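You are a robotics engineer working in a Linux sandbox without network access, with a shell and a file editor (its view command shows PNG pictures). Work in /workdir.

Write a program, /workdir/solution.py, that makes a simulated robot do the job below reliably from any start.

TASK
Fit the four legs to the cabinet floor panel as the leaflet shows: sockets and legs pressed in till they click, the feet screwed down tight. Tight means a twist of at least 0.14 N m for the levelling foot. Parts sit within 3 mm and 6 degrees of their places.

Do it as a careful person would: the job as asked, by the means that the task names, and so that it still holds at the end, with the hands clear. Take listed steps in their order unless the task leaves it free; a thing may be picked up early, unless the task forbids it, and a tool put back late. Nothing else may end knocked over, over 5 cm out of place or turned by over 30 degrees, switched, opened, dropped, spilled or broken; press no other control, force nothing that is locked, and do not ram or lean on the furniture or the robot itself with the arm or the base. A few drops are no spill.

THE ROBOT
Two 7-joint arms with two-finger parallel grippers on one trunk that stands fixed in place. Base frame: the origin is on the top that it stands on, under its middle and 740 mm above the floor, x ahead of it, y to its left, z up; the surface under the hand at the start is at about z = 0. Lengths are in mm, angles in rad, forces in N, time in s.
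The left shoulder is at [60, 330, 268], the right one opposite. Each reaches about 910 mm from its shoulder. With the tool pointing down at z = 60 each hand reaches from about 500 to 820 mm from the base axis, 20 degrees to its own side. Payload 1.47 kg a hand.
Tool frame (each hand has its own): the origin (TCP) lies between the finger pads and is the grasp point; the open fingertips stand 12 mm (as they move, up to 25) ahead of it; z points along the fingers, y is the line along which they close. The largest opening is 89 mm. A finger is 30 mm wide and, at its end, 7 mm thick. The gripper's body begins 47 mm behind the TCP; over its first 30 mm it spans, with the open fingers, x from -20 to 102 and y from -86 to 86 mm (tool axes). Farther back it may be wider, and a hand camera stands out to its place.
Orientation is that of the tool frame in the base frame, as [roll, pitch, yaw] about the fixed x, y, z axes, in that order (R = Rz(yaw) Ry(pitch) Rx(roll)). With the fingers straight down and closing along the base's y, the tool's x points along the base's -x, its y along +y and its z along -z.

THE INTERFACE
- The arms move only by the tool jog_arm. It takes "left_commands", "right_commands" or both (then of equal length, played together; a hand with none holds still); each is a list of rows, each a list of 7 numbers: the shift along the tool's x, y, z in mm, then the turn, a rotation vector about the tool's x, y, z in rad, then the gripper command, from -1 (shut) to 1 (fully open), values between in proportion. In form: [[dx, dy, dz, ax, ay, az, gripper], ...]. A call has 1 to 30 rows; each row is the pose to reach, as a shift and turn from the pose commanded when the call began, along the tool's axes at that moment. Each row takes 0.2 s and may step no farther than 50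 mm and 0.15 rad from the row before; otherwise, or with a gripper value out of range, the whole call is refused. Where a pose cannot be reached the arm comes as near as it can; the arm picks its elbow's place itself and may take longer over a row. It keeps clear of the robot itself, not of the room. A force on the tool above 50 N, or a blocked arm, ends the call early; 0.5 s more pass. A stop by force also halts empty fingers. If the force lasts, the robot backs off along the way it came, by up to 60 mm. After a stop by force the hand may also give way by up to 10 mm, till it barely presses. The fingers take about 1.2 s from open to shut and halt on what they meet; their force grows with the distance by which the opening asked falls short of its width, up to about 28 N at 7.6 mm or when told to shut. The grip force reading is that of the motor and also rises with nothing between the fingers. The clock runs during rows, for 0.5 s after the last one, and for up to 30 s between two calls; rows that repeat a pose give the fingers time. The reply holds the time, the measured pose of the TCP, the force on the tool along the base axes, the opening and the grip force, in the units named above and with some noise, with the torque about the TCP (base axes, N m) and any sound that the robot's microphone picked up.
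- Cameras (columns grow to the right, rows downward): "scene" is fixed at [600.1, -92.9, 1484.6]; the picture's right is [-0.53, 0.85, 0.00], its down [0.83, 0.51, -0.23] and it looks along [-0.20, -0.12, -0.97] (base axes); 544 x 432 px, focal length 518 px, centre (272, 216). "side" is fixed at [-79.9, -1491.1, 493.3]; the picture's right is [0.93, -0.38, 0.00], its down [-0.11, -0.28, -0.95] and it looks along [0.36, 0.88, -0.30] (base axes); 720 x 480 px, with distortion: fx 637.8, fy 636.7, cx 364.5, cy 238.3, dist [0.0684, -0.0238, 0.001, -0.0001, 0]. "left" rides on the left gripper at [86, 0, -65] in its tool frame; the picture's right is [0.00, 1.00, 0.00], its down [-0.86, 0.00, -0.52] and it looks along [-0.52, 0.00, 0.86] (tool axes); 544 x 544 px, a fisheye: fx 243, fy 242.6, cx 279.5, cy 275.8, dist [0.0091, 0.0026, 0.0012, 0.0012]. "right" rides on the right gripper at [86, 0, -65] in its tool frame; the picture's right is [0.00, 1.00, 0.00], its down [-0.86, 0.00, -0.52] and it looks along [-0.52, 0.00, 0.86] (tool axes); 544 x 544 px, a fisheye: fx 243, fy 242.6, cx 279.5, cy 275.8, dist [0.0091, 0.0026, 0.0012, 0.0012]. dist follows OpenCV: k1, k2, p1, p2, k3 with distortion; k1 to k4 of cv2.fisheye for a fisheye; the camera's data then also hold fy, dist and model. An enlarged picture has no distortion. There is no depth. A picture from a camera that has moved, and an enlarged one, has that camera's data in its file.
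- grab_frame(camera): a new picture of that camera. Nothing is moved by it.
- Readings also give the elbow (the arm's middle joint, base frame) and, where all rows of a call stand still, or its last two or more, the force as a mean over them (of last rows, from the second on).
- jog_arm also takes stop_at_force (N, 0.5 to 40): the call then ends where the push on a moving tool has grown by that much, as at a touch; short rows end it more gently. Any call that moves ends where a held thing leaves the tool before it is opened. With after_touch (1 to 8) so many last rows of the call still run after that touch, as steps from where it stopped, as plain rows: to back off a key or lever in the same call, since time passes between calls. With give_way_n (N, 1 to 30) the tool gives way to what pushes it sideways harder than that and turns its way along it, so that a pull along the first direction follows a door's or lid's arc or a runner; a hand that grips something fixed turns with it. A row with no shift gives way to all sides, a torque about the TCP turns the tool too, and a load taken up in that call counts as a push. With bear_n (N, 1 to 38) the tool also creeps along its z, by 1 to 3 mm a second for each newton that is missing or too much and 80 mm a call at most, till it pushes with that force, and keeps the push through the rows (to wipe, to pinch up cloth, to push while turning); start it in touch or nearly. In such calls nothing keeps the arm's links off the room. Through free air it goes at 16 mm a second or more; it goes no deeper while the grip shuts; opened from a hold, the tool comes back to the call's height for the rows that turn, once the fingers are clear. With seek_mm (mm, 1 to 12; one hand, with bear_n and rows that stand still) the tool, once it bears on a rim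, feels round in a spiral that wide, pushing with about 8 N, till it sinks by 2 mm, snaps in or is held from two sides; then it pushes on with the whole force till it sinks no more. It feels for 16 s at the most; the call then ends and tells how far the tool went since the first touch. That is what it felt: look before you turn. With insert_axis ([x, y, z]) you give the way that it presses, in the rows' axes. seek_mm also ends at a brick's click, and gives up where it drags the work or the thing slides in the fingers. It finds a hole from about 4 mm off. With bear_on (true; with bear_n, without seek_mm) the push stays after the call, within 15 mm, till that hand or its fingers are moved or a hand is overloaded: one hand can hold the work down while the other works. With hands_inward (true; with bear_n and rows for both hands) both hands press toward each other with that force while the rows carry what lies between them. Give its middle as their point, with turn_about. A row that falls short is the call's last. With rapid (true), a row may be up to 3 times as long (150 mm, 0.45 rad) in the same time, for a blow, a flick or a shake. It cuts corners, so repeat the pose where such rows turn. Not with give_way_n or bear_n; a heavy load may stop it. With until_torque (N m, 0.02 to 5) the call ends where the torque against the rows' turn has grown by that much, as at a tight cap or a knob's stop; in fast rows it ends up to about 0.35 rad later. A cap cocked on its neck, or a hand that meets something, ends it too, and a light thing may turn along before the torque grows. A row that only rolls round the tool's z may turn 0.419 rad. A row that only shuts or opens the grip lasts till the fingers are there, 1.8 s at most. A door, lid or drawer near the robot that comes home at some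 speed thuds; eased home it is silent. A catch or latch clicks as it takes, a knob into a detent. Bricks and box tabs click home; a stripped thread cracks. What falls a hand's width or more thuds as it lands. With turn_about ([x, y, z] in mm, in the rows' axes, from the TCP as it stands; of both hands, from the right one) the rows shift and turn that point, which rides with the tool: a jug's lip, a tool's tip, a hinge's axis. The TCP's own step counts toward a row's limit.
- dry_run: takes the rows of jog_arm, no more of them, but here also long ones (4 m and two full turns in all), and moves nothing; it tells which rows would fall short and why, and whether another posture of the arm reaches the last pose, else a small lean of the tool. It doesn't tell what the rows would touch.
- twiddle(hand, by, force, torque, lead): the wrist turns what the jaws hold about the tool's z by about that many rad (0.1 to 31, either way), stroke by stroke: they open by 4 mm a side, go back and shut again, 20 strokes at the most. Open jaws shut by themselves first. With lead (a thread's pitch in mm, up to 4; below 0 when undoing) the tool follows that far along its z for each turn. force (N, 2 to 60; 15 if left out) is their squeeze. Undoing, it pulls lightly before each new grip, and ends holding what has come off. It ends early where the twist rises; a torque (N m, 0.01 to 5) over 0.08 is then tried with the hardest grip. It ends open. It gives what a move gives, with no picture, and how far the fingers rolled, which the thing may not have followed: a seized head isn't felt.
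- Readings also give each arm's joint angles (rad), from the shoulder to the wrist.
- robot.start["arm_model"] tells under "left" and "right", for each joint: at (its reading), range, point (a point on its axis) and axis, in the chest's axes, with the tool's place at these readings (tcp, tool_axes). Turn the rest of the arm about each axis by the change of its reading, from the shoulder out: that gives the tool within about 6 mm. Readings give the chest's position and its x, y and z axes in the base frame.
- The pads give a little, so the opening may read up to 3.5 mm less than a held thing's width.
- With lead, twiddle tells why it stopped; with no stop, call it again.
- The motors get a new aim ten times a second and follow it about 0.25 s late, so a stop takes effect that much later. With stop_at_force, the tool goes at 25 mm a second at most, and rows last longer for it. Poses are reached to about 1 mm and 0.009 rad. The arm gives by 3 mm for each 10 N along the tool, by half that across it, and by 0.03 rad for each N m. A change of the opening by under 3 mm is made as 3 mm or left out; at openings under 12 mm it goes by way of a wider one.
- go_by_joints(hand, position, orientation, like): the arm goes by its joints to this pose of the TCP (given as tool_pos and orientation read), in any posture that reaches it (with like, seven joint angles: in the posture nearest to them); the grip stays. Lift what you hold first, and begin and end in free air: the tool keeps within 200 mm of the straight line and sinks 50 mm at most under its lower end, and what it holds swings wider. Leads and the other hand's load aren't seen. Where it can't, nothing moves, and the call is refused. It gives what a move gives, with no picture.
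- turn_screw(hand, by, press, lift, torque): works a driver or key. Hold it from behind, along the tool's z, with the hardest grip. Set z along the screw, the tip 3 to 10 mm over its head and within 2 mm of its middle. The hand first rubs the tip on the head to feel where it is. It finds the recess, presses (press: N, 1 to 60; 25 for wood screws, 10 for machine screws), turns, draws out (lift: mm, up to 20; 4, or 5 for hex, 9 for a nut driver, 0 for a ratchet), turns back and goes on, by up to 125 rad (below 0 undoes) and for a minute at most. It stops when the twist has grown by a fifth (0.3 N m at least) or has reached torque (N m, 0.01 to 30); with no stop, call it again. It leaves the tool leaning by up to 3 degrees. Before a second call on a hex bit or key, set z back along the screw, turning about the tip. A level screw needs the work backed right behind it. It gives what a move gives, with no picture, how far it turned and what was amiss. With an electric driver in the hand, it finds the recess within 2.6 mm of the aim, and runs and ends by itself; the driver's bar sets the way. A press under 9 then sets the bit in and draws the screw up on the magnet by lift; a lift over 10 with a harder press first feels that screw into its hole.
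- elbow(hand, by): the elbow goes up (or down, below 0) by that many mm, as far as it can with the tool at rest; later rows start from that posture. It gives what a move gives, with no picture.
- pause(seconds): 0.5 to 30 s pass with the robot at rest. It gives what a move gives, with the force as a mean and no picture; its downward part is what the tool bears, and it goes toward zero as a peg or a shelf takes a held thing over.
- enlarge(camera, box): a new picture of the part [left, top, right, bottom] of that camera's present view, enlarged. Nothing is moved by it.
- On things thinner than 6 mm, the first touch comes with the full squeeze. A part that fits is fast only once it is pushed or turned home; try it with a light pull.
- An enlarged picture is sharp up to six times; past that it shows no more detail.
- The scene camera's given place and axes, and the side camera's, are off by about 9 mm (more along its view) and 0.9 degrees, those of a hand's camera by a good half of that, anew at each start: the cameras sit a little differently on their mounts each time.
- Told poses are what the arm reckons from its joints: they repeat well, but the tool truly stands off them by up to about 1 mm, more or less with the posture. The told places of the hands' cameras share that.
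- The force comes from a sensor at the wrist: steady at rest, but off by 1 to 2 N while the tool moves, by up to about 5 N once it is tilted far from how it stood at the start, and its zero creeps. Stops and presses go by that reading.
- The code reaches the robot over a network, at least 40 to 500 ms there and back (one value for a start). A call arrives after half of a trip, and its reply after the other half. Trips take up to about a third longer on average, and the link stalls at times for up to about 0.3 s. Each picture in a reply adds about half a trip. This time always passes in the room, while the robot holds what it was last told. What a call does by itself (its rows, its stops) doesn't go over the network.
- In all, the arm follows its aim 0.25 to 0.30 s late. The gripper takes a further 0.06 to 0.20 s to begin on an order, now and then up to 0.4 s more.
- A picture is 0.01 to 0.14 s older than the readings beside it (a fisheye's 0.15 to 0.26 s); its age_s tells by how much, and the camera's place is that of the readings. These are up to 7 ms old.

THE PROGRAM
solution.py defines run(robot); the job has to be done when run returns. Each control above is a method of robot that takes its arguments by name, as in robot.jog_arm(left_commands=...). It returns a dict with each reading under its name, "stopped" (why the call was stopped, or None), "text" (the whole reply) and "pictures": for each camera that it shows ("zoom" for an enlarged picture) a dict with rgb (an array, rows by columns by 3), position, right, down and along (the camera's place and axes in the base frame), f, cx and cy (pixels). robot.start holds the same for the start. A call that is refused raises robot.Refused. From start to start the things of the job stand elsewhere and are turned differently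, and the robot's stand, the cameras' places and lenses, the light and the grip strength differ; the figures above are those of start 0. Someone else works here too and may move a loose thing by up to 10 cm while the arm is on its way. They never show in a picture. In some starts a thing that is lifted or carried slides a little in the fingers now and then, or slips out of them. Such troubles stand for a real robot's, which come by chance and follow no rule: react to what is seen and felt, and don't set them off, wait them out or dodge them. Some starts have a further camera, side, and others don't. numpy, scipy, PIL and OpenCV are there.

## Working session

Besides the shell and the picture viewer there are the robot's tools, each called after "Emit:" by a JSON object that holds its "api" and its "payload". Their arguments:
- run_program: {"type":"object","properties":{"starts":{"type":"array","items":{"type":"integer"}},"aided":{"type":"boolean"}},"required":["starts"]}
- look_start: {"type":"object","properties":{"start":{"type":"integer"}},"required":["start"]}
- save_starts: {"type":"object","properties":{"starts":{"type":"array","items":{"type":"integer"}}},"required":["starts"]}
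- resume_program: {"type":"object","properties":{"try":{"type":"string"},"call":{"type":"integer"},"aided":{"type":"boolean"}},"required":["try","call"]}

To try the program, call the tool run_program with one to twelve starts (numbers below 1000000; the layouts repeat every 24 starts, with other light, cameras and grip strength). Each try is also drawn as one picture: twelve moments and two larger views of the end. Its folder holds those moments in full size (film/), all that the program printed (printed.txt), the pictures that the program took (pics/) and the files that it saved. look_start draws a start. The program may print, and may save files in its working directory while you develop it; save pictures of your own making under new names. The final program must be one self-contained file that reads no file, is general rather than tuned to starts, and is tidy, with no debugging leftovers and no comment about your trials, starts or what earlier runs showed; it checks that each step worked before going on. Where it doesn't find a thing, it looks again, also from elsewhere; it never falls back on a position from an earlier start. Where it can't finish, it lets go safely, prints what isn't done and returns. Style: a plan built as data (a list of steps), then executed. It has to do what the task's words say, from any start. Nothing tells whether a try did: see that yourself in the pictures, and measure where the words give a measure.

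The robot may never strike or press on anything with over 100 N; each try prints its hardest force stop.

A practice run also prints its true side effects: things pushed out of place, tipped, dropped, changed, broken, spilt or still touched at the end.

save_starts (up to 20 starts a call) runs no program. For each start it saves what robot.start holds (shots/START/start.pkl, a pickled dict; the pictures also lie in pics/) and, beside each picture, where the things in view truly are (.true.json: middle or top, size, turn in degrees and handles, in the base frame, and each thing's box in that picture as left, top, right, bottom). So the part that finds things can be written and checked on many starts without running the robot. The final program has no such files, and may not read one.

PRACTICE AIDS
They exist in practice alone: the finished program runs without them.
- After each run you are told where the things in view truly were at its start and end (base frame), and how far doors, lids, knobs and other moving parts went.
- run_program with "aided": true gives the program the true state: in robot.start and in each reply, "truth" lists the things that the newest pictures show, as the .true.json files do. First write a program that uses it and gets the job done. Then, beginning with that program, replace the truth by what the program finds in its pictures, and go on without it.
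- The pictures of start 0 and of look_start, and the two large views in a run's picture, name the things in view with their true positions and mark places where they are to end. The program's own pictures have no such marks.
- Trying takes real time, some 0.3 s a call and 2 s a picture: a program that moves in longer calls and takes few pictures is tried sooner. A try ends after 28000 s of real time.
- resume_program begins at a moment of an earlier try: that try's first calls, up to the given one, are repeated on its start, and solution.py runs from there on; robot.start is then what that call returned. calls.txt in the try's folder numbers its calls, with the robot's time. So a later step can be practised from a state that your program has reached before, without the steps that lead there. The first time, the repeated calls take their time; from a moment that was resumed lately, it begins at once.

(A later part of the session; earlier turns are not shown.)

Emit:
{"api": "run_program", "payload": {"starts": [72,75], "aided": true}}

```text
start 72: the program ran to its end; ended at 560 s after 266 calls; force stops 0; side effects: none; picture: runs/033_start72/film.png
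truly, at the start (base frame, mm): cabinet floor panel middle [300.0, -231.0, 9.0], turned -88.0 degrees; corner socket middle [192.0, 101.0, 22.0], turned -10.0 degrees; threaded leg middle [531.0, -22.0, 16.0], turned 112.0 degrees; levelling foot middle [598.0, 118.0, 20.0], turned -114.0 degrees; corner socket middle [357.0, -729.0, 22.0], turned -16.0 degrees; threaded leg middle [63.0, -476.0, 16.0], turned -128.0 degrees; levelling foot middle [246.0, -553.0, 20.0], turned 96.0 degrees; corner socket middle [429.0, 80.0, 22.0], turned -22.0 degrees; threaded leg middle [286.0, 223.0, 16.0], turned -102.0 degrees; levelling foot middle [470.0, 164.0, 20.0], turned -5.0 degrees; corner socket middle [568.0, -646.0, 22.0], turned 138.0 degrees; threaded leg middle [36.0, -587.0, 16.0], turned 146.0 degrees; levelling foot middle [516.0, -522.0, 20.0], turned -94.0 degrees; leaflet middle [692.0, -237.0, 133.0], turned -86.0 degrees
truly, at the end (base frame, mm): cabinet floor panel middle [301.0, -231.0, 9.0], turned -88.0 degrees; corner socket middle [208.0, -60.0, 28.0], turned -41.0 degrees; threaded leg middle [531.0, -22.0, 16.0], turned 112.0 degrees; levelling foot middle [598.0, 118.0, 20.0], turned -114.0 degrees; corner socket middle [224.0, -410.0, 28.0], turned -25.0 degrees; threaded leg middle [224.0, -410.0, 76.0], turned -33.0 degrees; levelling foot middle [224.0, -410.0, 121.0], turned 131.0 degrees; corner socket middle [429.0, 80.0, 22.0], turned -22.0 degrees; threaded leg middle [208.0, -60.0, 76.0], turned -24.0 degrees; levelling foot middle [208.0, -60.0, 121.0], turned -93.0 degrees; corner socket middle [568.0, -646.0, 22.0], turned 138.0 degrees; threaded leg middle [36.0, -587.0, 16.0], turned 146.0 degrees; levelling foot middle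 [516.0, -522.0, 20.0], turned -94.0 degrees
#97 press in socket 2: the fingers did not get round the socket

start 75: the program ran to its end; ended at 564 s after 257 calls; force stops 0; side effects: none; picture: runs/033_start75/film.png
truly, at the start (base frame, mm): cabinet floor panel middle [386.0, -263.0, 9.0], turned -93.0 degrees; corner socket middle [315.0, 170.0, 22.0], turned -168.0 degrees; threaded leg middle [150.0, 8.0, 16.0], turned 81.0 degrees; levelling foot middle [403.0, 233.0, 20.0], turned 19.0 degrees; corner socket middle [114.0, -503.0, 22.0], turned -133.0 degrees; threaded leg middle [168.0, -692.0, 16.0], turned -123.0 degrees; levelling foot middle [461.0, -662.0, 20.0], turned -64.0 degrees; corner socket middle [176.0, 211.0, 22.0], turned -78.0 degrees; threaded leg middle [550.0, 101.0, 16.0], turned 58.0 degrees; levelling foot middle [316.0, 72.0, 20.0], turned -122.0 degrees; corner socket middle [271.0, -708.0, 22.0], turned -126.0 degrees; threaded leg middle [296.0, -536.0, 16.0], turned 176.0 degrees; levelling foot middle [459.0, -549.0, 20.0], turned -162.0 degrees
truly, at the end (base frame, mm): cabinet floor panel middle [386.0, -262.0, 9.0], turned -93.0 degrees; corner socket middle [311.0, -83.0, 28.0], turned 143.0 degrees; threaded leg middle [311.0, -83.0, 76.0], turned 54.0 degrees; levelling foot middle [311.0, -83.0, 121.0], turned -12.0 degrees; corner socket middle [292.0, -432.0, 28.0], turned -78.0 degrees; threaded leg middle [292.0, -432.0, 76.0], turned -25.0 degrees; levelling foot middle [292.0, -432.0, 121.0], turned -36.0 degrees; corner socket middle [176.0, 211.0, 22.0], turned -78.0 degrees; threaded leg middle [571.0, 168.0, 16.0], turned -21.0 degrees; levelling foot middle [316.0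, 72.0, 20.0], turned -122.0 degrees; corner socket middle [271.0, -708.0, 22.0], turned -126.0 degrees; threaded leg middle [296.0, -536.0, 16.0], turned 176.0 degrees; levelling foot middle [459.0, -549.0, 20.0], turned -162.0 degrees; leaflet middle [657.0, -340.0, 133.0], turned -93.0 degrees
```

```bash
cd /workdir; for r in 72 75; do grep -A22 FORCED runs/033_start$r/log.txt | grep -v "go_ \|refine\|notice\|pic \|^--" | awk '/FORCED/{n=0} /transfer.*angle/{print; n=99} n<12{print; n++}' | cut -c1-190; done
```

```text
    FORCED left l0(288,224,-102)r268e1.7 shift [-15.76 -75.37   0.  ] tip [-0.63 -0.62 -0.47] x [-0.11  0.67 -0.73]
    search (0.3s) f0(471,164)r426e1.5 s0(430,80)r350e1.5 l0(286,223,-102)r237e0.4 l0(533,-26,112)r494e4.9
  #123 t181 jog l [316.4 306.3 123.9] tilt62 w0.0 F[0.7, 0.1, -0.2] 
  #124 t183 jog l [316.  306.1  74. ] tilt62 w0.0 F[1.0, -0.5, -0.1] {'stop_at_force': 5.0}
  #125 t188 jog l [300.1 230.6  73.7] tilt62 w0.0 F[0.8, -0.6, -0.1] {'stop_at_force': 5.0}
  #126 t189 jog l [300.1 231.2 174.1] tilt61 w0.0 F[1.0, 0.0, 0.0] 
  #127 t191 jog l [300.2 231.  173.6] tilt62 w88.8 F[0.4, -0.1, -0.1] 
    search (0.3s) s0(430,81)r293e1.3 l0(287,224,-102)r181e0.9 l0(532,-23,112)r852e1.7
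    transfer (0.4s) left l0(287,224,-102)r181e0.9 angle -30 open 52.5 cost 1.4 hole [207.51 -59.91] spot None
    FORCED right l0(530,-24,-68)r414e2.1 shift [-28.38  71.58   0.  ] tip [ 0. -0. -1.] x [-0.37  0.93 -0.  ]
    search (1.1s) f0(244,-554)r647e2.4 s0(567,-649)r1106e3.5 f0(515,-525)r996e2.8 l0(532,-21,112)r213e0.9
    search (0.3s) f0(598,118)r278e0.5 s0(430,81)r259e1.3 f0(472,164)r474e1.7 f0(244,-554)r691e2.3 l0(531,-21,112)r257e0.7
    visit (3.1s) [532. -21.  16.]
    transfer (0.4s) right l0(63,-476,-128)r312e0.5 angle -45 open 52.5 cost 1.7 hole [ 222.52 -408.99] spot None
    FORCED left l0(550,102,58)r447e0.7 shift [41.31 64.98  0.  ] tip [-0.  0. -1.] x [ 0.84 -0.54 -0.  ]
    search (0.1s) f0(317,73)r357e1.2 f0(405,233)r703e1.7 l0(550,102,57)r242e0.9 s0(178,212)r954e2.1
  #105 t160 jog l [510.5  38.6  97.1] tilt0 w0.0 F[0.0, 0.0, -0.2] 
  #106 t163 jog l [510.1  39.2  45.4] tilt0 w0.0 F[-0.3, 0.1, 0.1] {'stop_at_force': 5.0}
  #107 t168 jog l [551.7 104.7  45.7] tilt0 w0.0 F[0.0, 0.0, 0.2] {'stop_at_force': 5.0}
  #108 t169 jog l [551.7 104.4 145.8] tilt0 w0.0 F[0.0, 0.4, -0.3] 
  #109 t171 jog l [552.  104.3 145.6] tilt0 w88.4 F[-0.1, 0.1, -0.2] 
    search (0.3s) f0(404,234)r360e1.2 s0(177,212)r539e1.5 l0(571,168,69)r248e0.5
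    transfer (0.8s) right l0(149,7,81)r276e1.7 angle -60 open 52.5 cost 2.0 hole [309.54 -83.35] spot None
    FORCED right l0(169,-691,-123)r382e1.1 shift [-64.43  42.16   0.  ] tip [-0.35  0.81 -0.47] x [ 0.66 -0.14 -0.73]
    search (0.4s) s0(272,-709)r196e2.0 l0(170,-694,-121)r424e2.8 l0(298,-535,177)r420e1.7
    search (0.1s) s0(271,-707)r249e0.8 l0(296,-534,177)r320e1.8 l0(169,-692,-123)r258e0.6
    visit (3.4s) [ 170. -694.   16.]
  #149 t238 jog r [ 204.5 -729.4  123.7] tilt62 w0.0 F[0.4, 0.4, -0.8] 
  #150 t241 jog r [ 205.5 -730.7   73.5] tilt62 w0.0 F[0.4, 0.4, -0.8] {'stop_at_force': 5.0}
  #151 t245 jog r [ 140.6 -689.4   73.7] tilt62 w0.0 F[0.3, 0.6, -1.3] {'stop_at_force': 5.0}
  #152 t247 jog r [ 141.1 -688.3  174. ] tilt62 w0.0 F[0.1, 0.5, -0.7] 
  #153 t249 jog r [ 141.1 -688.3  173.7] tilt62 w88.8 F[0.1, 0.5, -0.7] 
```

```bash
cd /workdir && ls && wc -l src/*.py && cat src/40_plan.py
```

```text
ba2.py
ba_test.py
build.py
cam.py
dg.py
edit.py
hook_push.py
kin.py
lg.sh
m1.png
m2.png
m3.png
m4.png
maps.png
maps.py
meas.py
mm.py
montage.py
ov.py
ov2.py
p1.txt
p2.txt
p3.txt
pics
replay.py
runs
shots
solution.py
src
src_ctx4
src_ctx5
src_ctx6
start0
stats1.py
t_dbg.py
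t_drop.py
t_find.py
t_hold.py
t_hold2.py
t_hole.py
t_kin.py
t_mast.py
t_parts.py
t_plan.py
t_rec.py
t_self.py
t_tmp.py
t_world.py
truth.py
util.py
worlds.pkl
   500 src/10_model.py
   376 src/20_vision.py
   164 src/30_parts.py
   549 src/40_plan.py
    84 src/50_rig.py
   564 src/60_job.py
    87 src/90_dev.py
  2324 total
# ------------------------------------------------------------------ planning

PAD = 16.0          # half the width of a finger pad
HOVER = 100.0       # the hand comes straight down from this far above its work
STROKE = 2.0        # the longest turn of the hand with one grip on a foot
SHORT_STROKE = 0.38
RUN_UP = 7.0        # the fingers come down this far behind a part that they are to push
GRIP_ANGLES = np.radians(np.arange(-165, 181, 15))
SPINS = np.radians(np.arange(0, 360, 15))
LEVERS = np.array([800, 750, 500, 500, 260, 260, 130])
# A search for a way: the gap to keep, the tool's greatest height, whether loads stay over the bench, the tries.
Effort = namedtuple('Effort', 'margin ceiling over_bench samples')
EFFORTS = (Effort(28, 450, True, 60), Effort(18, 520, True, 400), Effort(14, 1200, False, 900),
           Effort(9, 1200, False, 900))
# A place to work: the tool's pose there, the way back from it, and the postures at both ends of that.
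Station = namedtuple('Station', 'cost pose back low high')
# A way to hold a part: its pose in the tool frame, and the width between the pads.
Grasp = namedtuple('Grasp', 'angle pose width')
# A way to carry a part; spot is its pose at a stop on the way, or None for the hole.
Transfer = namedtuple('Transfer', 'cost hand part grasp opening pick place spot')
# A way to move a part that cannot be gripped: the hand's shift, from beside the part or bearing on it.
Nudge = namedtuple('Nudge', 'cost hand part opening pick shift bearing')


def grasp_of(part, angle):
    """Pads across the part's axis; at angle 0 the fingers point along it, from its upper end."""
    sine, cosine = np.sin(angle), np.cos(angle)
    from_below = cosine < -0.3
    width, stop = GRIPS[part.kind][int(from_below)]
    tip = fingertip(width)
    overlap = 12.5 if part.kind == 'leg' and not part.standing else PAD
    axis = np.array([sine, 0, -cosine])
    across = np.array([cosine * (1 if angle >= 0 else -1), 0, abs(sine)])
    along = (PAD if from_below else -PAD) * abs(sine) - tip * cosine - stop
    origin = across * (PAD * abs(cosine) + tip * abs(sine) - overlap) + axis * along
    return Grasp(angle, pose_of(origin, (0, np.pi - angle, 0)), width)


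def tool_poses(pose, grasp, skews=(0,)):
    """Poses of the tool that hold a part at this pose, with the pads upright."""
    spins = SPINS if abs(pose[2, 2]) > 0.99 else (0, np.pi)
    poses = [pose @ flat_pose(0, 0, spin) @ inverse(grasp.pose) for spin in spins]
    return [shifted(flat_pose(0, 0, skew) @ shifted(tool, -tool[:3, 3]), tool[:3, 3])
            for tool in poses if tool[2, 2] < 0.02 for skew in skews]


def folded(swing, last_joint=0.0):
    """A posture with the hand drawn in and pointing down."""
    return np.array([swing, -0.8, 0, 2.45, 0, 1.49, last_joint])


def hemmed(hand, points):
    """From 0 to 1: how far an arm has to swing past the mast, or round behind itself, to come to these points."""
    way = points * MIRROR[hand] - SHOULDER
    return np.clip((np.abs(np.arctan2(way[..., 1], way[..., 0]) + 0.45) - 1.85) / 0.3, 0, 1)


def strain(joints):
    """How awkward postures are: near a limit, twisted or short of freedom."""
    spare = np.minimum(joints - LOWER, UPPER - joints)
    rates = jacobian(*link_frames(joints))
    freedom = np.sqrt(np.abs(np.linalg.det(rates @ np.swapaxes(rates, -1, -2))))
    return (np.exp(-spare / 0.2).sum(-1) + 0.15 * joints[..., 2] ** 2 + 0.1 * joints[..., 4] ** 2
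            + 0.6 * np.maximum(-joints[..., 5], 0) + np.maximum(np.abs(joints[..., 0]) - 2, 0)
            + 0.08 / (freedom + 0.03))


class Planner:
    """Finds grasps, viewpoints and ways for one arm while the other stays parked."""

    def __init__(self, scene, rig):
        self.scene, self.rig = scene, rig
        self.random = np.random.default_rng(1)
        self.parking = {hand: rig.joints(hand) for hand in HANDS}
        self.barred = {hand: [] for hand in HANDS}      # postures to which no way was found
        self.trails = {hand: [] for hand in HANDS}

    def solids(self, hand, parked=True, **skip):
        other = OTHER[hand]
        joints = self.parking[other] if parked else self.rig.joints(other)
        spheres = Body(other).spheres(joints)
        return self.scene.solids(spheres + (0, 0, 0, 8), **skip)

    @staticmethod
    def hand_gaps(poses, backs, openings, solids):
        """For each pose, the dozen least gaps around the hand there and on its way back."""
        spheres = np.concatenate([hand_spheres(round(opening)) for opening in openings])
        points = np.array([apply(pose, spheres[:, :3]) for pose in poses])
        lifts = np.linspace(0, 1, 5 if np.any(backs) else 1)[:, None, None, None] * np.array(backs)[:, None]
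        return np.sort((solids.distance(points + lifts) - spheres[:, 3]).min(0), 1)[:, :12]

    def rise_to_turn(self, hand):
        """How far a hand should rise to be turned once round, or None if there is no room for that."""
        joints, solids = self.rig.joints(hand), self.solids(hand, parked=False)
        tool = tool_pose(hand, joints)
        for height in (350, 320, 290):
            rise = max(height - tool[2, 3], 0)
            way = follow(hand, joints, shifted(tool, rise * UP))
            if way is not None:
                turned = np.tile(way[-1], (len(SPINS), 1))
                turned[:, 6] = SPINS - np.pi
                if np.minimum(*Body(hand).gaps(solids, turned)).min() > 12:
                    return rise
        return None

    def choose_parking(self):
        """For each arm a folded posture far from the work; where the room has none, it keeps its first one."""
        solids = self.scene.solids()
        for hand in HANDS:
            joints = np.array([folded(swing) for swing in np.arange(0.6, -2.3, -0.1)])
            body = Body(hand)
            gap = np.minimum.accumulate(np.minimum(*body.gaps(solids, joints)))
            tips = body.centres(joints)[:, -1]
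            room = np.minimum(length(tips - shoulder(OTHER[hand])), 850) + np.minimum(
                length((tips - self.scene.panel[:3, 3])[:, :2]), 450)
            if gap[0] > 10:
                self.parking[hand] = joints[np.argmax(room + 12 * np.minimum(gap, 45))]

    def station(self, hand, poses, openings, solids, rise=HOVER, slant=False, least_gap=1.5):
        """The easiest of these tool poses that the hand can come to, straight down or along its fingers; or None."""
        poses = [pose for pose in poses
                 if length(pose[:3, 3] - TOOL_LENGTH * pose[:3, 2] - shoulder(hand)) < 772]
        if not poses:
            return None
        backs = np.array([rise * (-1.3 * pose[:3, 2] if slant else UP) for pose in poses])
        # The hand comes and leaves wide open.
        gaps = np.minimum(self.hand_gaps(poses, backs, openings, solids),
                          self.hand_gaps(map(shifted, poses, backs), 0 * backs, (OPEN,), solids))
        options = []
        for pose, back, gap in zip(poses, backs, gaps):
            joints = postures(hand, pose) if gap[0] > least_gap else []
            if len(joints):
                costs = strain(joints) + 0.03 * np.abs(joints - self.rig.joints(hand)).sum(1)
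                costs += np.exp(-gap / 8).mean() + 1.5 * hemmed(hand, pose[:3, 3])
                for barred in self.barred[hand]:
                    miss = inverse(tool_pose(hand, barred)) @ shifted(pose, back)
                    same_pose = length(miss[:3, 3]) < 60 and length(turn_of(miss)) < 0.45
                    costs += 3 * ((np.abs(joints - barred)[:, :6].max(1) < 0.7) | same_pose)
                options += [(costs[i], pose, back, joints[i]) for i in np.argsort(costs)[:60]]
        options.sort(key=lambda option: option[0])
        body, best = Body(hand, max(openings)), None
        for first in range(0, min(len(options), 480), 40):
            batch = options[first:first + 40]
            if best and batch[0][0] > best.cost:
                break
            gaps = body.gaps(solids, np.array([option[3] for option in batch]))[0]
            costs = np.array([option[0] for option in batch]) + np.exp(-np.maximum(gaps, 0) / 25)
            for i in [i for i in np.argsort(costs) if gaps[i] > 9][:6]:
                if best and costs[i] > best.cost:
                    break
                _, pose, back, joints = batch[i]
                way = follow(hand, joints, shifted(pose, back), 3)
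                if way is not None and body.gaps(solids, way)[0].min() > 9:
                    best = Station(costs[i], pose, back, joints, way[-1])
        return best

    def pick_station(self, hand, part, grasp, skews=(0,)):
        """Where to take a part with this grasp, and how far to open for it."""
        solids = self.solids(hand, skip_part=part)
        poses = tool_poses(part.pose, grasp, skews)
        for play, slant, cost in ((10, False, 0), (4.5, False, 0.6), (6, True, 1)) if skews == (0,) else ((25, False, 0),):
            opening = min(grasp.width + 2 * play, OPEN)
            pick = self.station(hand, poses, (grasp.width, opening), solids, slant=slant)
            if pick:
                return pick._replace(cost=pick.cost + cost), opening
        return None, None

    def hole_station(self, hand, kind, hole, grasp):
        """Where to hold a part home in a hole. A foot needs room for the hand to turn."""
        solids = self.solids(hand, skip_hole=hole)
        poses = tool_poses(self.scene.hole_pose(hole, SEAT[kind]), grasp)
        openings, rise = (grasp.width, grasp.width + 16), ENTRY[kind] - SEAT[kind] + 55
        place = self.station(hand, poses, openings, solids, rise)
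        if not place or kind != 'foot':
            return place
        sectors = (self.station(hand, sector, openings, solids, rise) for sector in np.array_split(poses, 4))
        options = []
        for place in filter(None, itertools.chain([place], sectors)):
            stroke = self.stroke(hand, hole, place.low)[1]
            if stroke >= SHORT_STROKE:
                options.append(place._replace(cost=place.cost + STROKE - stroke + 2 * (stroke < 0.55)))
            if stroke > 0.8 * STROKE:
                break
        return min(options, key=lambda option: option.cost, default=None)

    def stroke(self, hand, hole, joints):
        """The last joint's angle at which a screwing stroke can begin, and how long that stroke can be."""
        sense = MIRROR[hand][1]
        rolls = np.arange(-30, 31) / 10
        turned = np.tile(joints, (len(rolls), 1))
        turned[:, 6] = rolls * sense
        gaps = np.minimum(*Body(hand, 72).gaps(self.solids(hand, skip_hole=hole), turned, berth=-5))
        now = np.argmin(np.abs(turned[:, 6] - joints[6]))
        runs = ndimage.label(gaps > min(13, gaps[now] - 1))[0]
        clear = rolls[(runs == runs[now]) & (np.abs(rolls) < 2.25)]
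        if len(clear) == 0:
            return joints[6], 0.0
        stroke = min(clear[-1] - clear[0], STROKE)
        return sense * np.clip(rolls[now] - stroke / 2, clear[0], clear[-1] - stroke), stroke

    def direct(self, part, hole, places, hands=HANDS):
        """The best way to fit a part without putting it down, or None; places caches stations."""
        best = None
        for hand, angle in itertools.product(hands, sorted(GRIP_ANGLES, key=lambda a: awkward(part.kind, a))):
            cost = awkward(part.kind, angle)
            grasp = grasp_of(part, angle)
            if cost > (best.cost - 1.0 if best else 9) or not tool_poses(part.pose, grasp):
                continue
            key = (hand, angle, part.standing)
            if key not in places:
                places[key] = self.hole_station(hand, part.kind, hole, grasp)
            if not places[key] or (best and cost + places[key].cost > best.cost - 0.3):
                continue
            pick, opening = self.pick_station(hand, part, grasp)
            if pick and (not best or cost + pick.cost + places[key].cost < best.cost):
                best = Transfer(cost + pick.cost + places[key].cost, hand, part, grasp, opening, pick, places[key], None)
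        return best

    def spots(self, part, hands):
        """Free places to put a part down, the handiest for these hands first."""
        scene = self.scene
        points = at_height(GRID[::3, ::3].reshape(-1, 2), 0)
        inset = scene.inset(scene.panel, PANEL, points)
        points[inset > 0, 2] = PANEL[2]
        points = points[(scene.inset(scene.bench, BENCH, points) > 130) & (np.abs(inset) > 75)]
        room = scene.solids(skip_part=part).distance(points + 100 * UP)
        others = [other.middle for other in scene.loose if other is not part] + list(apply(scene.panel, HOLES))
        apart = length(points[:, None, :2] - np.array(others)[:, :2]).min(1)
        costs = sum(((length((points - shoulder(hand))[:, :2]) - 420) / 200) ** 2 + 4 * hemmed(hand, points)
                    for hand in hands)
        costs = costs + 3 * np.exp((90 - apart) / 40) + length(points - part.middle) / 1500
        chosen = []
        for i in np.argsort(costs):
            if room[i] > 85 and apart[i] > 95 and all(length(points[i] - point) > 120 for point in chosen):
                chosen.append(points[i])
                if len(chosen) == 3:
                    break
        return chosen

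    def put_station(self, hand, part, grasp, spot):
        return self.station(hand, tool_poses(spot, grasp), (grasp.width, min(grasp.width + 16, OPEN)),
                            self.solids(hand, skip_part=part))

    def resting_options(self, kind, rest, point):
        standing = abs(np.sin(RESTS[kind][rest])) > 0.99
        return [resting_pose(kind, rest, point[:2], yaw, point[2]) for yaw in ([0] if standing else SPINS[::3])]

    def refuge(self, hand, part, grasp):
        """The best station to be rid of a load: on a free spot, or where it came from; or None."""
        spots = [spot for point in self.spots(part, [hand]) for rest in {0, part.rest}
                 for spot in self.resting_options(part.kind, rest, point)]
        places = [(self.put_station(hand, part, grasp, spot), spot) for spot in spots + [part.pose]]
        return min(((place.cost + 2 * (spot is part.pose) - spot[2, 2], place) for place, spot in places if place),
                   key=lambda option: option[0], default=(0, None))[1]

    def by_stop(self, part, hole=None, places=None):
        """The best way to move a part to where it can be taken for a hole, or to any free spot; or None."""
< truncated lines 318-339 >
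... place = self.put_station(hand, part, grasp, spot)
                        if not place or (best and cost + place.cost > best.cost - 1):
                            continue
                        onward = self.onward(part, Part(part.kind, rest, spot), hole, places)
                        if onward < np.inf and (not best or cost + place.cost + onward < best.cost):
                            best = Transfer(cost + place.cost + onward, hand, part, grasp, opening, pick, place, spot)
                    if best:
                        break
            if best:
                return best
        return None

    def by_rolling(self, part):
        """A way to lay the edges of the fingers on a lying leg that is too far off to be gripped, or None."""
        if part.kind != 'leg' or part.standing:
            return None
        width, along = GRIPS['leg'][0]
        point = apply(part.pose, along * UP)
        hand = min(HANDS, key=lambda hand: length(point - shoulder(hand)))
        outward = point - shoulder(hand)
        heading = np.arctan2(outward[1], outward[0])
        for overhang in (35, 25, 15, 8):
            poses = [pose_of(point, (0, 0, heading + skew)) @ pose_of(turn=(0, np.pi - tilt, 0))
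                     @ pose_of((-PAD - width / 2, 0, overhang - fingertip(width)), (0, 0, np.pi))
                     for tilt in np.radians([58, 62, 66, 70]) for skew in (-0.1, 0, 0.1)]
            pick = self.station(hand, poses, (width,), self.solids(hand, skip_part=part))
            if pick:
                fingers = pick.pose[:3, 2]
                shift = -(fingers + fingers * (1, 1, 0) / length(fingers[:2])) * overhang
                return Nudge(pick.cost, hand, part, width, pick, shift, True)
        return None

    def pushes(self, part):
        """Straight pushes that leave a part lying freer, as (how cramped it lies then, shift); the best first."""
        scene, solids = self.scene, self.scene.solids(skip_part=part)
        spheres = part_spheres(part.shape, shifted(part.pose, 5 * UP))
        around = np.array([reach * level(heading) for heading in SPINS[::3] for reach in (8, 16, 24, 32)])

        def gaps(shifts):
            return (solids.distance(spheres[:, :3] + shifts[:, None]) - spheres[:, 3]).min(1)

        def cramp(shift):
            point = part.middle + shift
            return (4 * (gaps(shift + around) < 0).mean() + 3 * np.exp(-solids.distance(point + 140 * UP) / 50)
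                    + min(((length((point - shoulder(hand))[:2]) - 420) / 350) ** 4 + hemmed(hand, point)
                          for hand in HANDS))

        options = []
        for heading, reach in itertools.product(SPINS[::2 if part.standing else 6], (40, 70, 100)):
            shift = reach * level(yaw_of(part.pose) + heading)
            way, end = gaps(np.linspace(0, 1, 11)[:, None] * shift), part.middle + shift
            if (way.min() > min(way[0], 2) - 4 and scene.inset(scene.bench, BENCH, end) > 70
                    and scene.floor(end + 0.3 * shift) == scene.floor(part.middle)):
                options.append((cramp(shift) + reach / 500, shift))
        return sorted((option for option in options if option[0] < cramp(np.zeros(3))), key=lambda option: option[0])

    def by_pushing(self, part):
        """A way to push a part out of a tight place with the shut fingers, or None."""
        spheres, fingers = part_spheres(part.shape, part.pose), hand_spheres(0)
        for cost, shift in self.pushes(part):
            way = shift / length(shift)
            behind = part.middle + way * ((spheres[:, :3] - part.middle) @ way - spheres[:, 3]).min()
            poses = []
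            for lean, side, spin in itertools.product((0, 0.5, 0.9), (0, -0.6, 0.6), SPINS[::6]):
                pose = (flat_pose(0, 0, np.arctan2(way[1], way[0])) @ pose_of(turn=(side, -lean, 0))
                        @ flat_pose(0, 0, spin) @ pose_of(turn=(0, np.pi, 0)) @ pose_of(-fingertip(0) * UP))
                centres = apply(pose, fingers[:, :3])
                ahead = (centres @ way + fingers[:, 3])[centres[:, 2] < 40].max()
                lowest = (centres[:, 2] - fingers[:, 3]).min()
                poses += [shifted(pose, (*(behind - (ahead + RUN_UP) * way)[:2], floor + 3 - lowest))
                          for floor in {self.scene.floor(part.middle), PANEL[2]}]
            shift = shift + RUN_UP * way
            for hand in sorted(HANDS, key=lambda hand: length(part.middle - shoulder(hand))):
                solids = self.solids(hand, skip_part=part)
                clear = self.hand_gaps(poses, [shift] * len(poses), (0,), solids)[:, 0] > 1.5
                for slant in (False, True):
                    pick = self.station(hand, itertools.compress(poses, clear), (0,), self.solids(hand), slant=slant)
                    joints = pick and follow(hand, pick.low, shifted(pick.pose, shift))
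                    if joints is not None and Body(hand, 0).gaps(solids, joints)[0].min() > 9:
                        return Nudge(cost, hand, part, 0.0, pick, shift, False)
        return None

    def onward(self, part, moved, hole, places):
        """The cost of fitting a part once it has been moved; with no hole, any real change will do."""
        if hole is None:
            return 0 if moved.rest != part.rest or length(moved.middle - part.middle) > 60 else np.inf
        loose = self.scene.loose
        self.scene.loose = [other for other in loose if other is not part]
        transfer = self.direct(moved, hole, places)
        self.scene.loose = loose
        return transfer.cost if transfer else np.inf

    def transfer(self, kind, hole):
        """How to bring the most suitable loose part of a kind to a hole, or nearer to it."""
        scene = self.scene
        parts = [part for part in scene.loose if part.kind == kind]
        if not parts:
            raise Setback(f'no {kind} is to be seen')
        holes = [other for other in range(len(HOLES)) if kind not in scene.fitted[other]]

        def effort(part, other):
            ends = np.array([part.middle, scene.hole_pose(other)[:3, 3]])
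            return length(ends[0] - ends[1]) / 1000 + min(
                (((length((ends - shoulder(hand))[:, :2]) - 420) / 250) ** 4).sum() for hand in HANDS)

        efforts = np.array([[effort(part, other) for other in holes] for part in parts])
        ranks = efforts[:, holes.index(hole)].argsort().argsort() + 1.0
        for row, column in zip(*linear_sum_assignment(efforts)):
            ranks[row] *= holes[column] != hole
        ranks += [2.5 * part.failures + 12 * (part.distance > SIGHT) for part in parts]
        parts = [parts[i] for i in np.argsort(ranks)]
        places, found = {}, []
        for way, part in ((self.direct, parts[0]), (self.by_stop, parts[0]),
                          *itertools.product((self.direct, self.by_stop), parts[1:])):
            found += filter(None, [way(part, hole, places)])
            if found and (found[-1].cost < 4 or way == self.by_stop):
                break
        if found:
            return min(found, key=lambda transfer: transfer.cost)
        if places and not any(places.values()):
            raise Setback(f'no hand reaches hole {hole + 1}')
        return self.way_out(parts)

    def way_out(self, parts):
        """How to move one of these parts, or what lies in its way, where none can be taken as it lies."""
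        neighbours = [other for other in self.scene.loose if other not in parts
                      and any(length(other.middle - part.middle) < 110 for part in parts)]
        for way, part in (*itertools.product((self.by_stop, self.by_pushing, self.by_rolling), parts),
                          *itertools.product((self.by_stop, self.by_pushing), neighbours)):
            move = way(part)
            if move:
                return move
        raise Setback(f'no {parts[0].kind} can be got hold of')

    def viewpoint(self, hand, target, heights, headings=SPINS[::2]):
        """A station from which the hand's camera has a point in the clear part of its picture."""
        solids = self.solids(hand)
        mast = Solids([planes(np.eye(4), [(0, 0, 1, -1e3)])], fixed_cylinders(), np.zeros((0, 4)))
        for berth, pitches in itertools.product((40, 0), ((0.0, -0.35), (0.35,), (0.7,))):
            poses = []
            for height, heading, pitch in itertools.product(heights, headings, pitches):
                tool = pose_of((0, 0, height), (0, 0, heading)) @ pose_of(turn=(0, np.pi - pitch, 0))
                camera = tool @ CAMERA
                ray = camera[:3, :3] @ (0, -0.25, 1)
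                eye = target - ray * (target[2] - camera[2, 3]) / ray[2]
                if mast.distance(np.linspace(eye, target + 25 * ray, 12)).min() > berth:
                    poses.append(shifted(tool, eye - camera[:3, 3]))
            station = self.station(hand, poses, (OPEN,), solids, rise=0, least_gap=25)
            if station:
                return station
        return None

    def way(self, body, ends, solids, efforts, trail=()):
        """Postures that lead clear of everything from one end to the other, or None."""
        hand = body.hand
        # Ways that rise or fold the arm first are tried first; then ever wider ones, at random.
        vias = [follow(hand, joints, shifted(tool_pose(hand, joints), rise * UP), 3)
                for rise in (80, 170) for joints in ends]
        vias = [way[-1] for way in vias if way is not None]
        vias += [folded(np.arctan2(y, x), joints[6])
                 for joints, (x, y, _) in zip(ends, link_frames(ends)[1][:, 7] - SHOULDER)]
        for effort in efforts:
            share = self.random.random((effort.samples, 1))
            spread = np.linspace(0.25, 1.2, effort.samples)[:, None]
            samples = ends[0] * share + ends[1] * (1 - share) + spread * self.random.normal(size=(effort.samples, 7))
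            samples[:, 1:2] -= spread / 2
            space = FreeSpace(self.scene, body, solids, ends, effort)
            way = space.join([*vias, *np.clip(samples, LOWER + 0.15, UPPER - 0.15)], trail)
            if way:
                return way
        return None

    def is_handy(self, hand, goal):
        """Whether a roomy way leads from the parking posture to this one."""
        return bool(self.way(Body(hand), np.array([self.parking[hand], goal]), self.solids(hand), EFFORTS[:1]))

    def route(self, body, goal):
        """The way from the present posture to the goal; out of a tight place, it may go back the way it came."""
        hand = body.hand
        way = self.way(body, np.array([self.rig.joints(hand), goal]), self.solids(hand, parked=False), EFFORTS,
                       self.trails[hand][:-13:-1])
        if not way:
            self.barred[hand].append(goal)
            raise NoWay(f'the {hand} arm finds no clear way')
        self.trails[hand] += way
        return way


class FreeSpace:
    """The postures that an arm may pass on its way between two ends."""

    def __init__(self, scene, body, solids, ends, effort):
        self.scene, self.body, self.solids, self.ends, self.effort = scene, body, solids, ends, effort
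        self.end_gaps = self.clearance(ends)

    def clearance(self, joints):
        scene, tips = self.scene, link_frames(joints)[1][:, 7] * MIRROR[self.body.hand]
        gaps = [*self.body.gaps(self.solids, joints), tips[:, 2] - 70, 30 + (self.effort.ceiling - tips[:, 2]) / 2]
        if self.body.loaded and self.effort.over_bench:
            # What slips out has to land where it can be taken up again.
            gaps += [scene.inset(scene.bench, BENCH, tips) / 3, 20 - scene.inset(scene.leaflet, LEAFLET, tips) / 3]
        return np.minimum.reduce(gaps)

    def advance(self, start, goal):
        """The clear postures on the straight way, and whether they reach its end."""
        way = np.linspace(start, goal, int(np.abs(goal - start) @ LEVERS / 45) + 2)
        # The way may be as tight as its ends are, but only near them.
        need = (self.end_gaps - 3 + np.abs(way[:, None] - self.ends) @ LEVERS / 60).min(1).clip(max=self.effort.margin)
        for first in range(1, len(way), 16):
            tight = self.clearance(way[first:first + 16]) < need[first:first + 16]
            if tight.any():
                return way[:first + np.argmax(tight)], False
        return way, True

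    def join(self, samples, trail):
        """Grow a tree from either end toward the samples till they meet; returns the way, or None."""
        if self.advance(*self.ends)[1]:
            return list(self.ends)
        trees = [[[end]] for end in self.ends]
        for posture in trail:
            if not self.advance(trees[0][-1][-1], posture)[1]:
                break
            trees[0].append(trees[0][-1] + [posture])
        for number, target in enumerate(samples):
            for tree in trees if number % 2 == 0 else trees[::-1]:
                branch = tree[np.argmin(np.abs(np.array([branch[-1] for branch in tree]) - target) @ LEVERS)]
                way, reached = self.advance(branch[-1], target)
                target = way[-1 if reached else len(way) * 3 // 4]
                if reached or len(way) > 2:
                    tree.append(branch + [target])
                else:
                    break
            else:
                if reached:
                    return self.shorten(trees[0][-1] + trees[1][-1][-2::-1])
        return None

    def shorten(self, route):
        for parts in (1, 3, 3, 1):
            points = [route[0]] + [point for a, b in zip(route, route[1:]) for point in np.linspace(a, b, parts + 1)[1:]]
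            route, at = [points[0]], 0
            while at < len(points) - 1:
                at = next((i for i in range(len(points) - 1, at + 1, -1) if self.advance(points[at], points[i])[1]), at + 1)
                route.append(points[at])
            route.reverse()
        return route


def awkward(kind, angle):
    """How unsuited a grip angle is for putting a part home."""
    if kind == 'foot':
        return 0 if abs(angle) < 0.01 else np.inf
    if abs(angle) > 1.6:
        return np.inf
    if kind == 'socket':
        return 1.5 * abs(angle)
    # With the camera on its upper side, a leg hides its socket.
    return abs(abs(angle) - 0.85) * (1.2 if abs(angle) > 0.85 else 0.3) + 0.6 * (angle > 0)


def pieces(hand, start, goal):
    """Stops on a straight way through joint space, so close that the tool moves nearly straight between them."""
    tips = link_frames(np.linspace(start, goal, 9))[1][:, 7]
    bow = length(tips - np.linspace(tips[0], tips[-1], 9)).max()
    sag = min(tips[0, 2], tips[-1, 2]) - tips[:, 2].min()
    if bow < 130 and sag < 30 and (np.abs(goal - start) < (1.3, 1.3, 1.0, 1.3, 1.3, 1.3, 2.8)).all():
        return [goal]
    middle = (start + goal) / 2
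    return pieces(hand, start, middle) + pieces(hand, middle, goal)
```

```bash
cd /workdir && sed -n 268,297p src/40_plan.py; cat hook_push.py; cat t_drop.py
```

```text
        target = part.middle if hole is None else self.scene.hole_pose(hole)[:3, 3]
        finishers = [hand for (hand, *_), place in (places or {}).items() if place]
        finisher = min(finishers or HANDS, key=lambda hand: length(target - shoulder(hand)))
        # A part that cannot be set upright in one go is first laid on its side.
        for rest in (0, 2) if part.kind != 'leg' else (0, 1):
            best = None
            for cost, hand, grasp, opening, pick in picks:
                if best and cost > best.cost - 2:
                    break
                for point in self.spots(part, (hand, finisher)):
                    for spot in self.resting_options(part.kind, rest, point):
                        place = self.put_station(hand, part, grasp, spot)
                        if not place or (best and cost + place.cost > best.cost - 1):
                            continue
                        onward = self.onward(part, Part(part.kind, rest, spot), hole, places)
                        if onward < np.inf and (not best or cost + place.cost + onward < best.cost):
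                            best = Transfer(cost + place.cost + onward, hand, part, grasp, opening, pick, place, spot)
                    if best:
                        break
            if best:
                return best
        return None

    def by_rolling(self, part):
        """A way to lay the edges of the fingers on a lying leg that is too far off to be gripped, or None."""
        if part.kind != 'leg' or part.standing:
            return None
        width, along = GRIPS['leg'][0]
        point = apply(part.pose, along * UP)
        hand = min(HANDS, key=lambda hand: length(point - shoulder(hand)))

_pushed = set()
_transfer = Planner.transfer
def _forced(self, kind, hole):
    if (kind, hole) not in _pushed:
        _pushed.add((kind, hole))
        part = [p for p in self.scene.loose if p.kind == kind][0]
        old = Planner.pushes
        def pushes(self, part):
            solids = self.scene.solids(skip_part=part); sp = part_spheres(part.shape, shifted(part.pose, 5 * UP)); out = []
            for h in np.roll(SPINS[::6], hole):
                s = 70 * level(yaw_of(part.pose) + h)
                if min((solids.distance(sp[:, :3] + k * s) - sp[:, 3]).min() for k in np.linspace(0, 1.5, 12)) > 2: out.append((1, s))
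            return out
        Planner.pushes = pushes
        n = self.by_pushing(part); Planner.pushes = old
        if n:
            print(f'    FORCED {n.hand} {_part(part)} shift {n.shift} tip {n.pick.pose[:3,2]} x {n.pick.pose[:3,0]}')
            return n
    return _transfer(self, kind, hole)
Planner.transfer = _forced
PLAN[:] = PLAN[:4] + [PLAN[i] for i in (4, 5, 8, 9, 12, 13)]
exec(open('t_plan.py').read().split("if __name__")[0])
import collections
rng=np.random.default_rng(int(sys.argv[1]));stats=collections.Counter()
def real_gap(sc,part):
    s=part_spheres(part.shape,shifted(part.pose,1.0*UP))
    S=sc.solids()
    cyl=fixed_cylinders()
    for o in sc.loose: cyl+=cylinders_of(o.shape,o.pose)
    for h in range(4): cyl+=cylinders_of(sc.stack(h),sc.hole_pose(h))
    w,d,hh=LEAFLET
    conv=[planes(sc.leaflet,[(1,0,0,w/2),(-1,0,0,w/2),(0,0,1,hh),(0,-1,0.46,d/2),(0,1,0,d/2)]),planes(sc.bench,[(0,-1,0,-BENCH[1]/2)])]
    if sc.floor(part.middle)==0: conv.append(planes(sc.panel,[(1,0,0,225),(-1,0,0,225),(0,1,0,132),(0,-1,0,132),(0,0,1,18)]))
    return (Solids(conv,cyl,np.zeros((0,4))).distance(s[:,:3])-s[:,3]).min()
for n in range(int(sys.argv[2])):
    i=rng.integers(24);sc=true_scene(i);rig=FakeRig(start(i));P=Planner(sc,rig);P.choose_parking()
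    for h in HANDS: rig.q[h]=P.parking[h]
    kinds=list(SHAPES);kind=kinds[rng.choice(3,p=[.25,.5,.25])];hole=rng.integers(4)
    for k in kinds[:kinds.index(kind)]:
        for f in sc.fitted: f.append(k)
    mine=[p for p in sc.loose if p.kind==kind]
    if not mine: continue
    origin=mine[rng.integers(len(mine))].middle
    sc.loose=[p for p in sc.loose if kinds.index(p.kind)>kinds.index(kind)]
    for h in range(4):
        if h!=hole: sc.fitted[h].append(kind)
    for _ in range(300):
        s=rng.random();xy=(origin*s+(1-s)*sc.hole_pose(hole)[:3,3])[:2]+rng.normal(size=2)*40
        rest=0 if kind=='leg' else rng.integers(3);yaw=rng.random()*6.28;floor=sc.floor((*xy,0))
        mk=lambda xy,yaw:Part(kind,rest,resting_pose(kind,rest,xy,yaw,floor))
        if real_gap(sc,mk(xy,yaw))<0 or (floor>0 and sc.inset(sc.panel,PANEL,(*xy,0))<30): continue
        u=level(yaw+np.pi/2)[:2];hit=False
        for _ in range(75):
            if floor>0 and sc.inset(sc.panel,PANEL,(*(xy+2*u),0))<15: break
            if real_gap(sc,mk(xy+2*u,yaw))<0: hit=True;break
            xy=xy+2*u
        if hit and sc.inset(sc.bench,BENCH,(*xy,0))>40: break
    else: continue
    if kind=='leg' and floor==0 and sc.inset(sc.panel,PANEL,(*xy,0))>-50 and rng.random()<.7:
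        loc=apply(inverse(sc.panel),(*xy,0));ax=int(np.argmax(np.abs(loc[:2])-(225,132)));loc[ax]=np.sign(loc[ax])*((225,132)[ax]+17)
        x2=apply(sc.panel,loc)[:2];y2=yaw_of(sc.panel)+np.pi/2*(1-ax)+np.pi*rng.integers(2)
        if real_gap(sc,mk(x2,y2))>-1: xy,yaw=x2,y2
    part=mk(xy,yaw);sc.loose.append(part);out=[];t0=time.time()
    what='panel' if -55<sc.inset(sc.panel,PANEL,part.middle)<0 else 'onpanel' if floor else 'leaflet' if sc.inset(sc.leaflet,LEAFLET,part.middle)>-55 else 'base' if min(length((part.middle-shoulder(h))[:2]) for h in HANDS)<130 else 'mast' if length(part.middle[:2])<120 else 'part'
    try:
        for _ in range(7):
            T=P.transfer(kind,hole)
            if isinstance(T,Nudge):
                out.append(('roll' if T.bearing else 'push')+('' if T.part.kind==kind else '-nb')+f'{length(T.shift):.0f}')
                sh=T.shift*(1,1,0);T.part.pose=shifted(T.part.pose,sh*(0.4 if T.bearing else 1-7/length(sh)));continue
            out.append('direct' if T.spot is None else 'stop'+('' if T.part.kind==kind else '-nb'))
            if T.spot is None: break
            T.part.pose=T.spot;T.part.rest=int(np.argmin(np.abs(np.sin(RESTS[T.part.kind])-T.spot[2,2])))
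        else: out.append('FAIL')
    except Setback: out.append('FAIL')
    stats[(what,'FAIL' if out[-1]=='FAIL' else 'nudged' if 'push' in str(out) or 'roll' in str(out) else 'ok')]+=1
    if len(out)>3 or out[-1]=='FAIL' or 'nb' in str(out) or 'roll' in str(out): print(n,i,kind,rest,hole,what,xy.round(),round(np.degrees(yaw)),out,'%.0fs'%(time.time()-t0),flush=True)
print(sorted(stats.items()))
```

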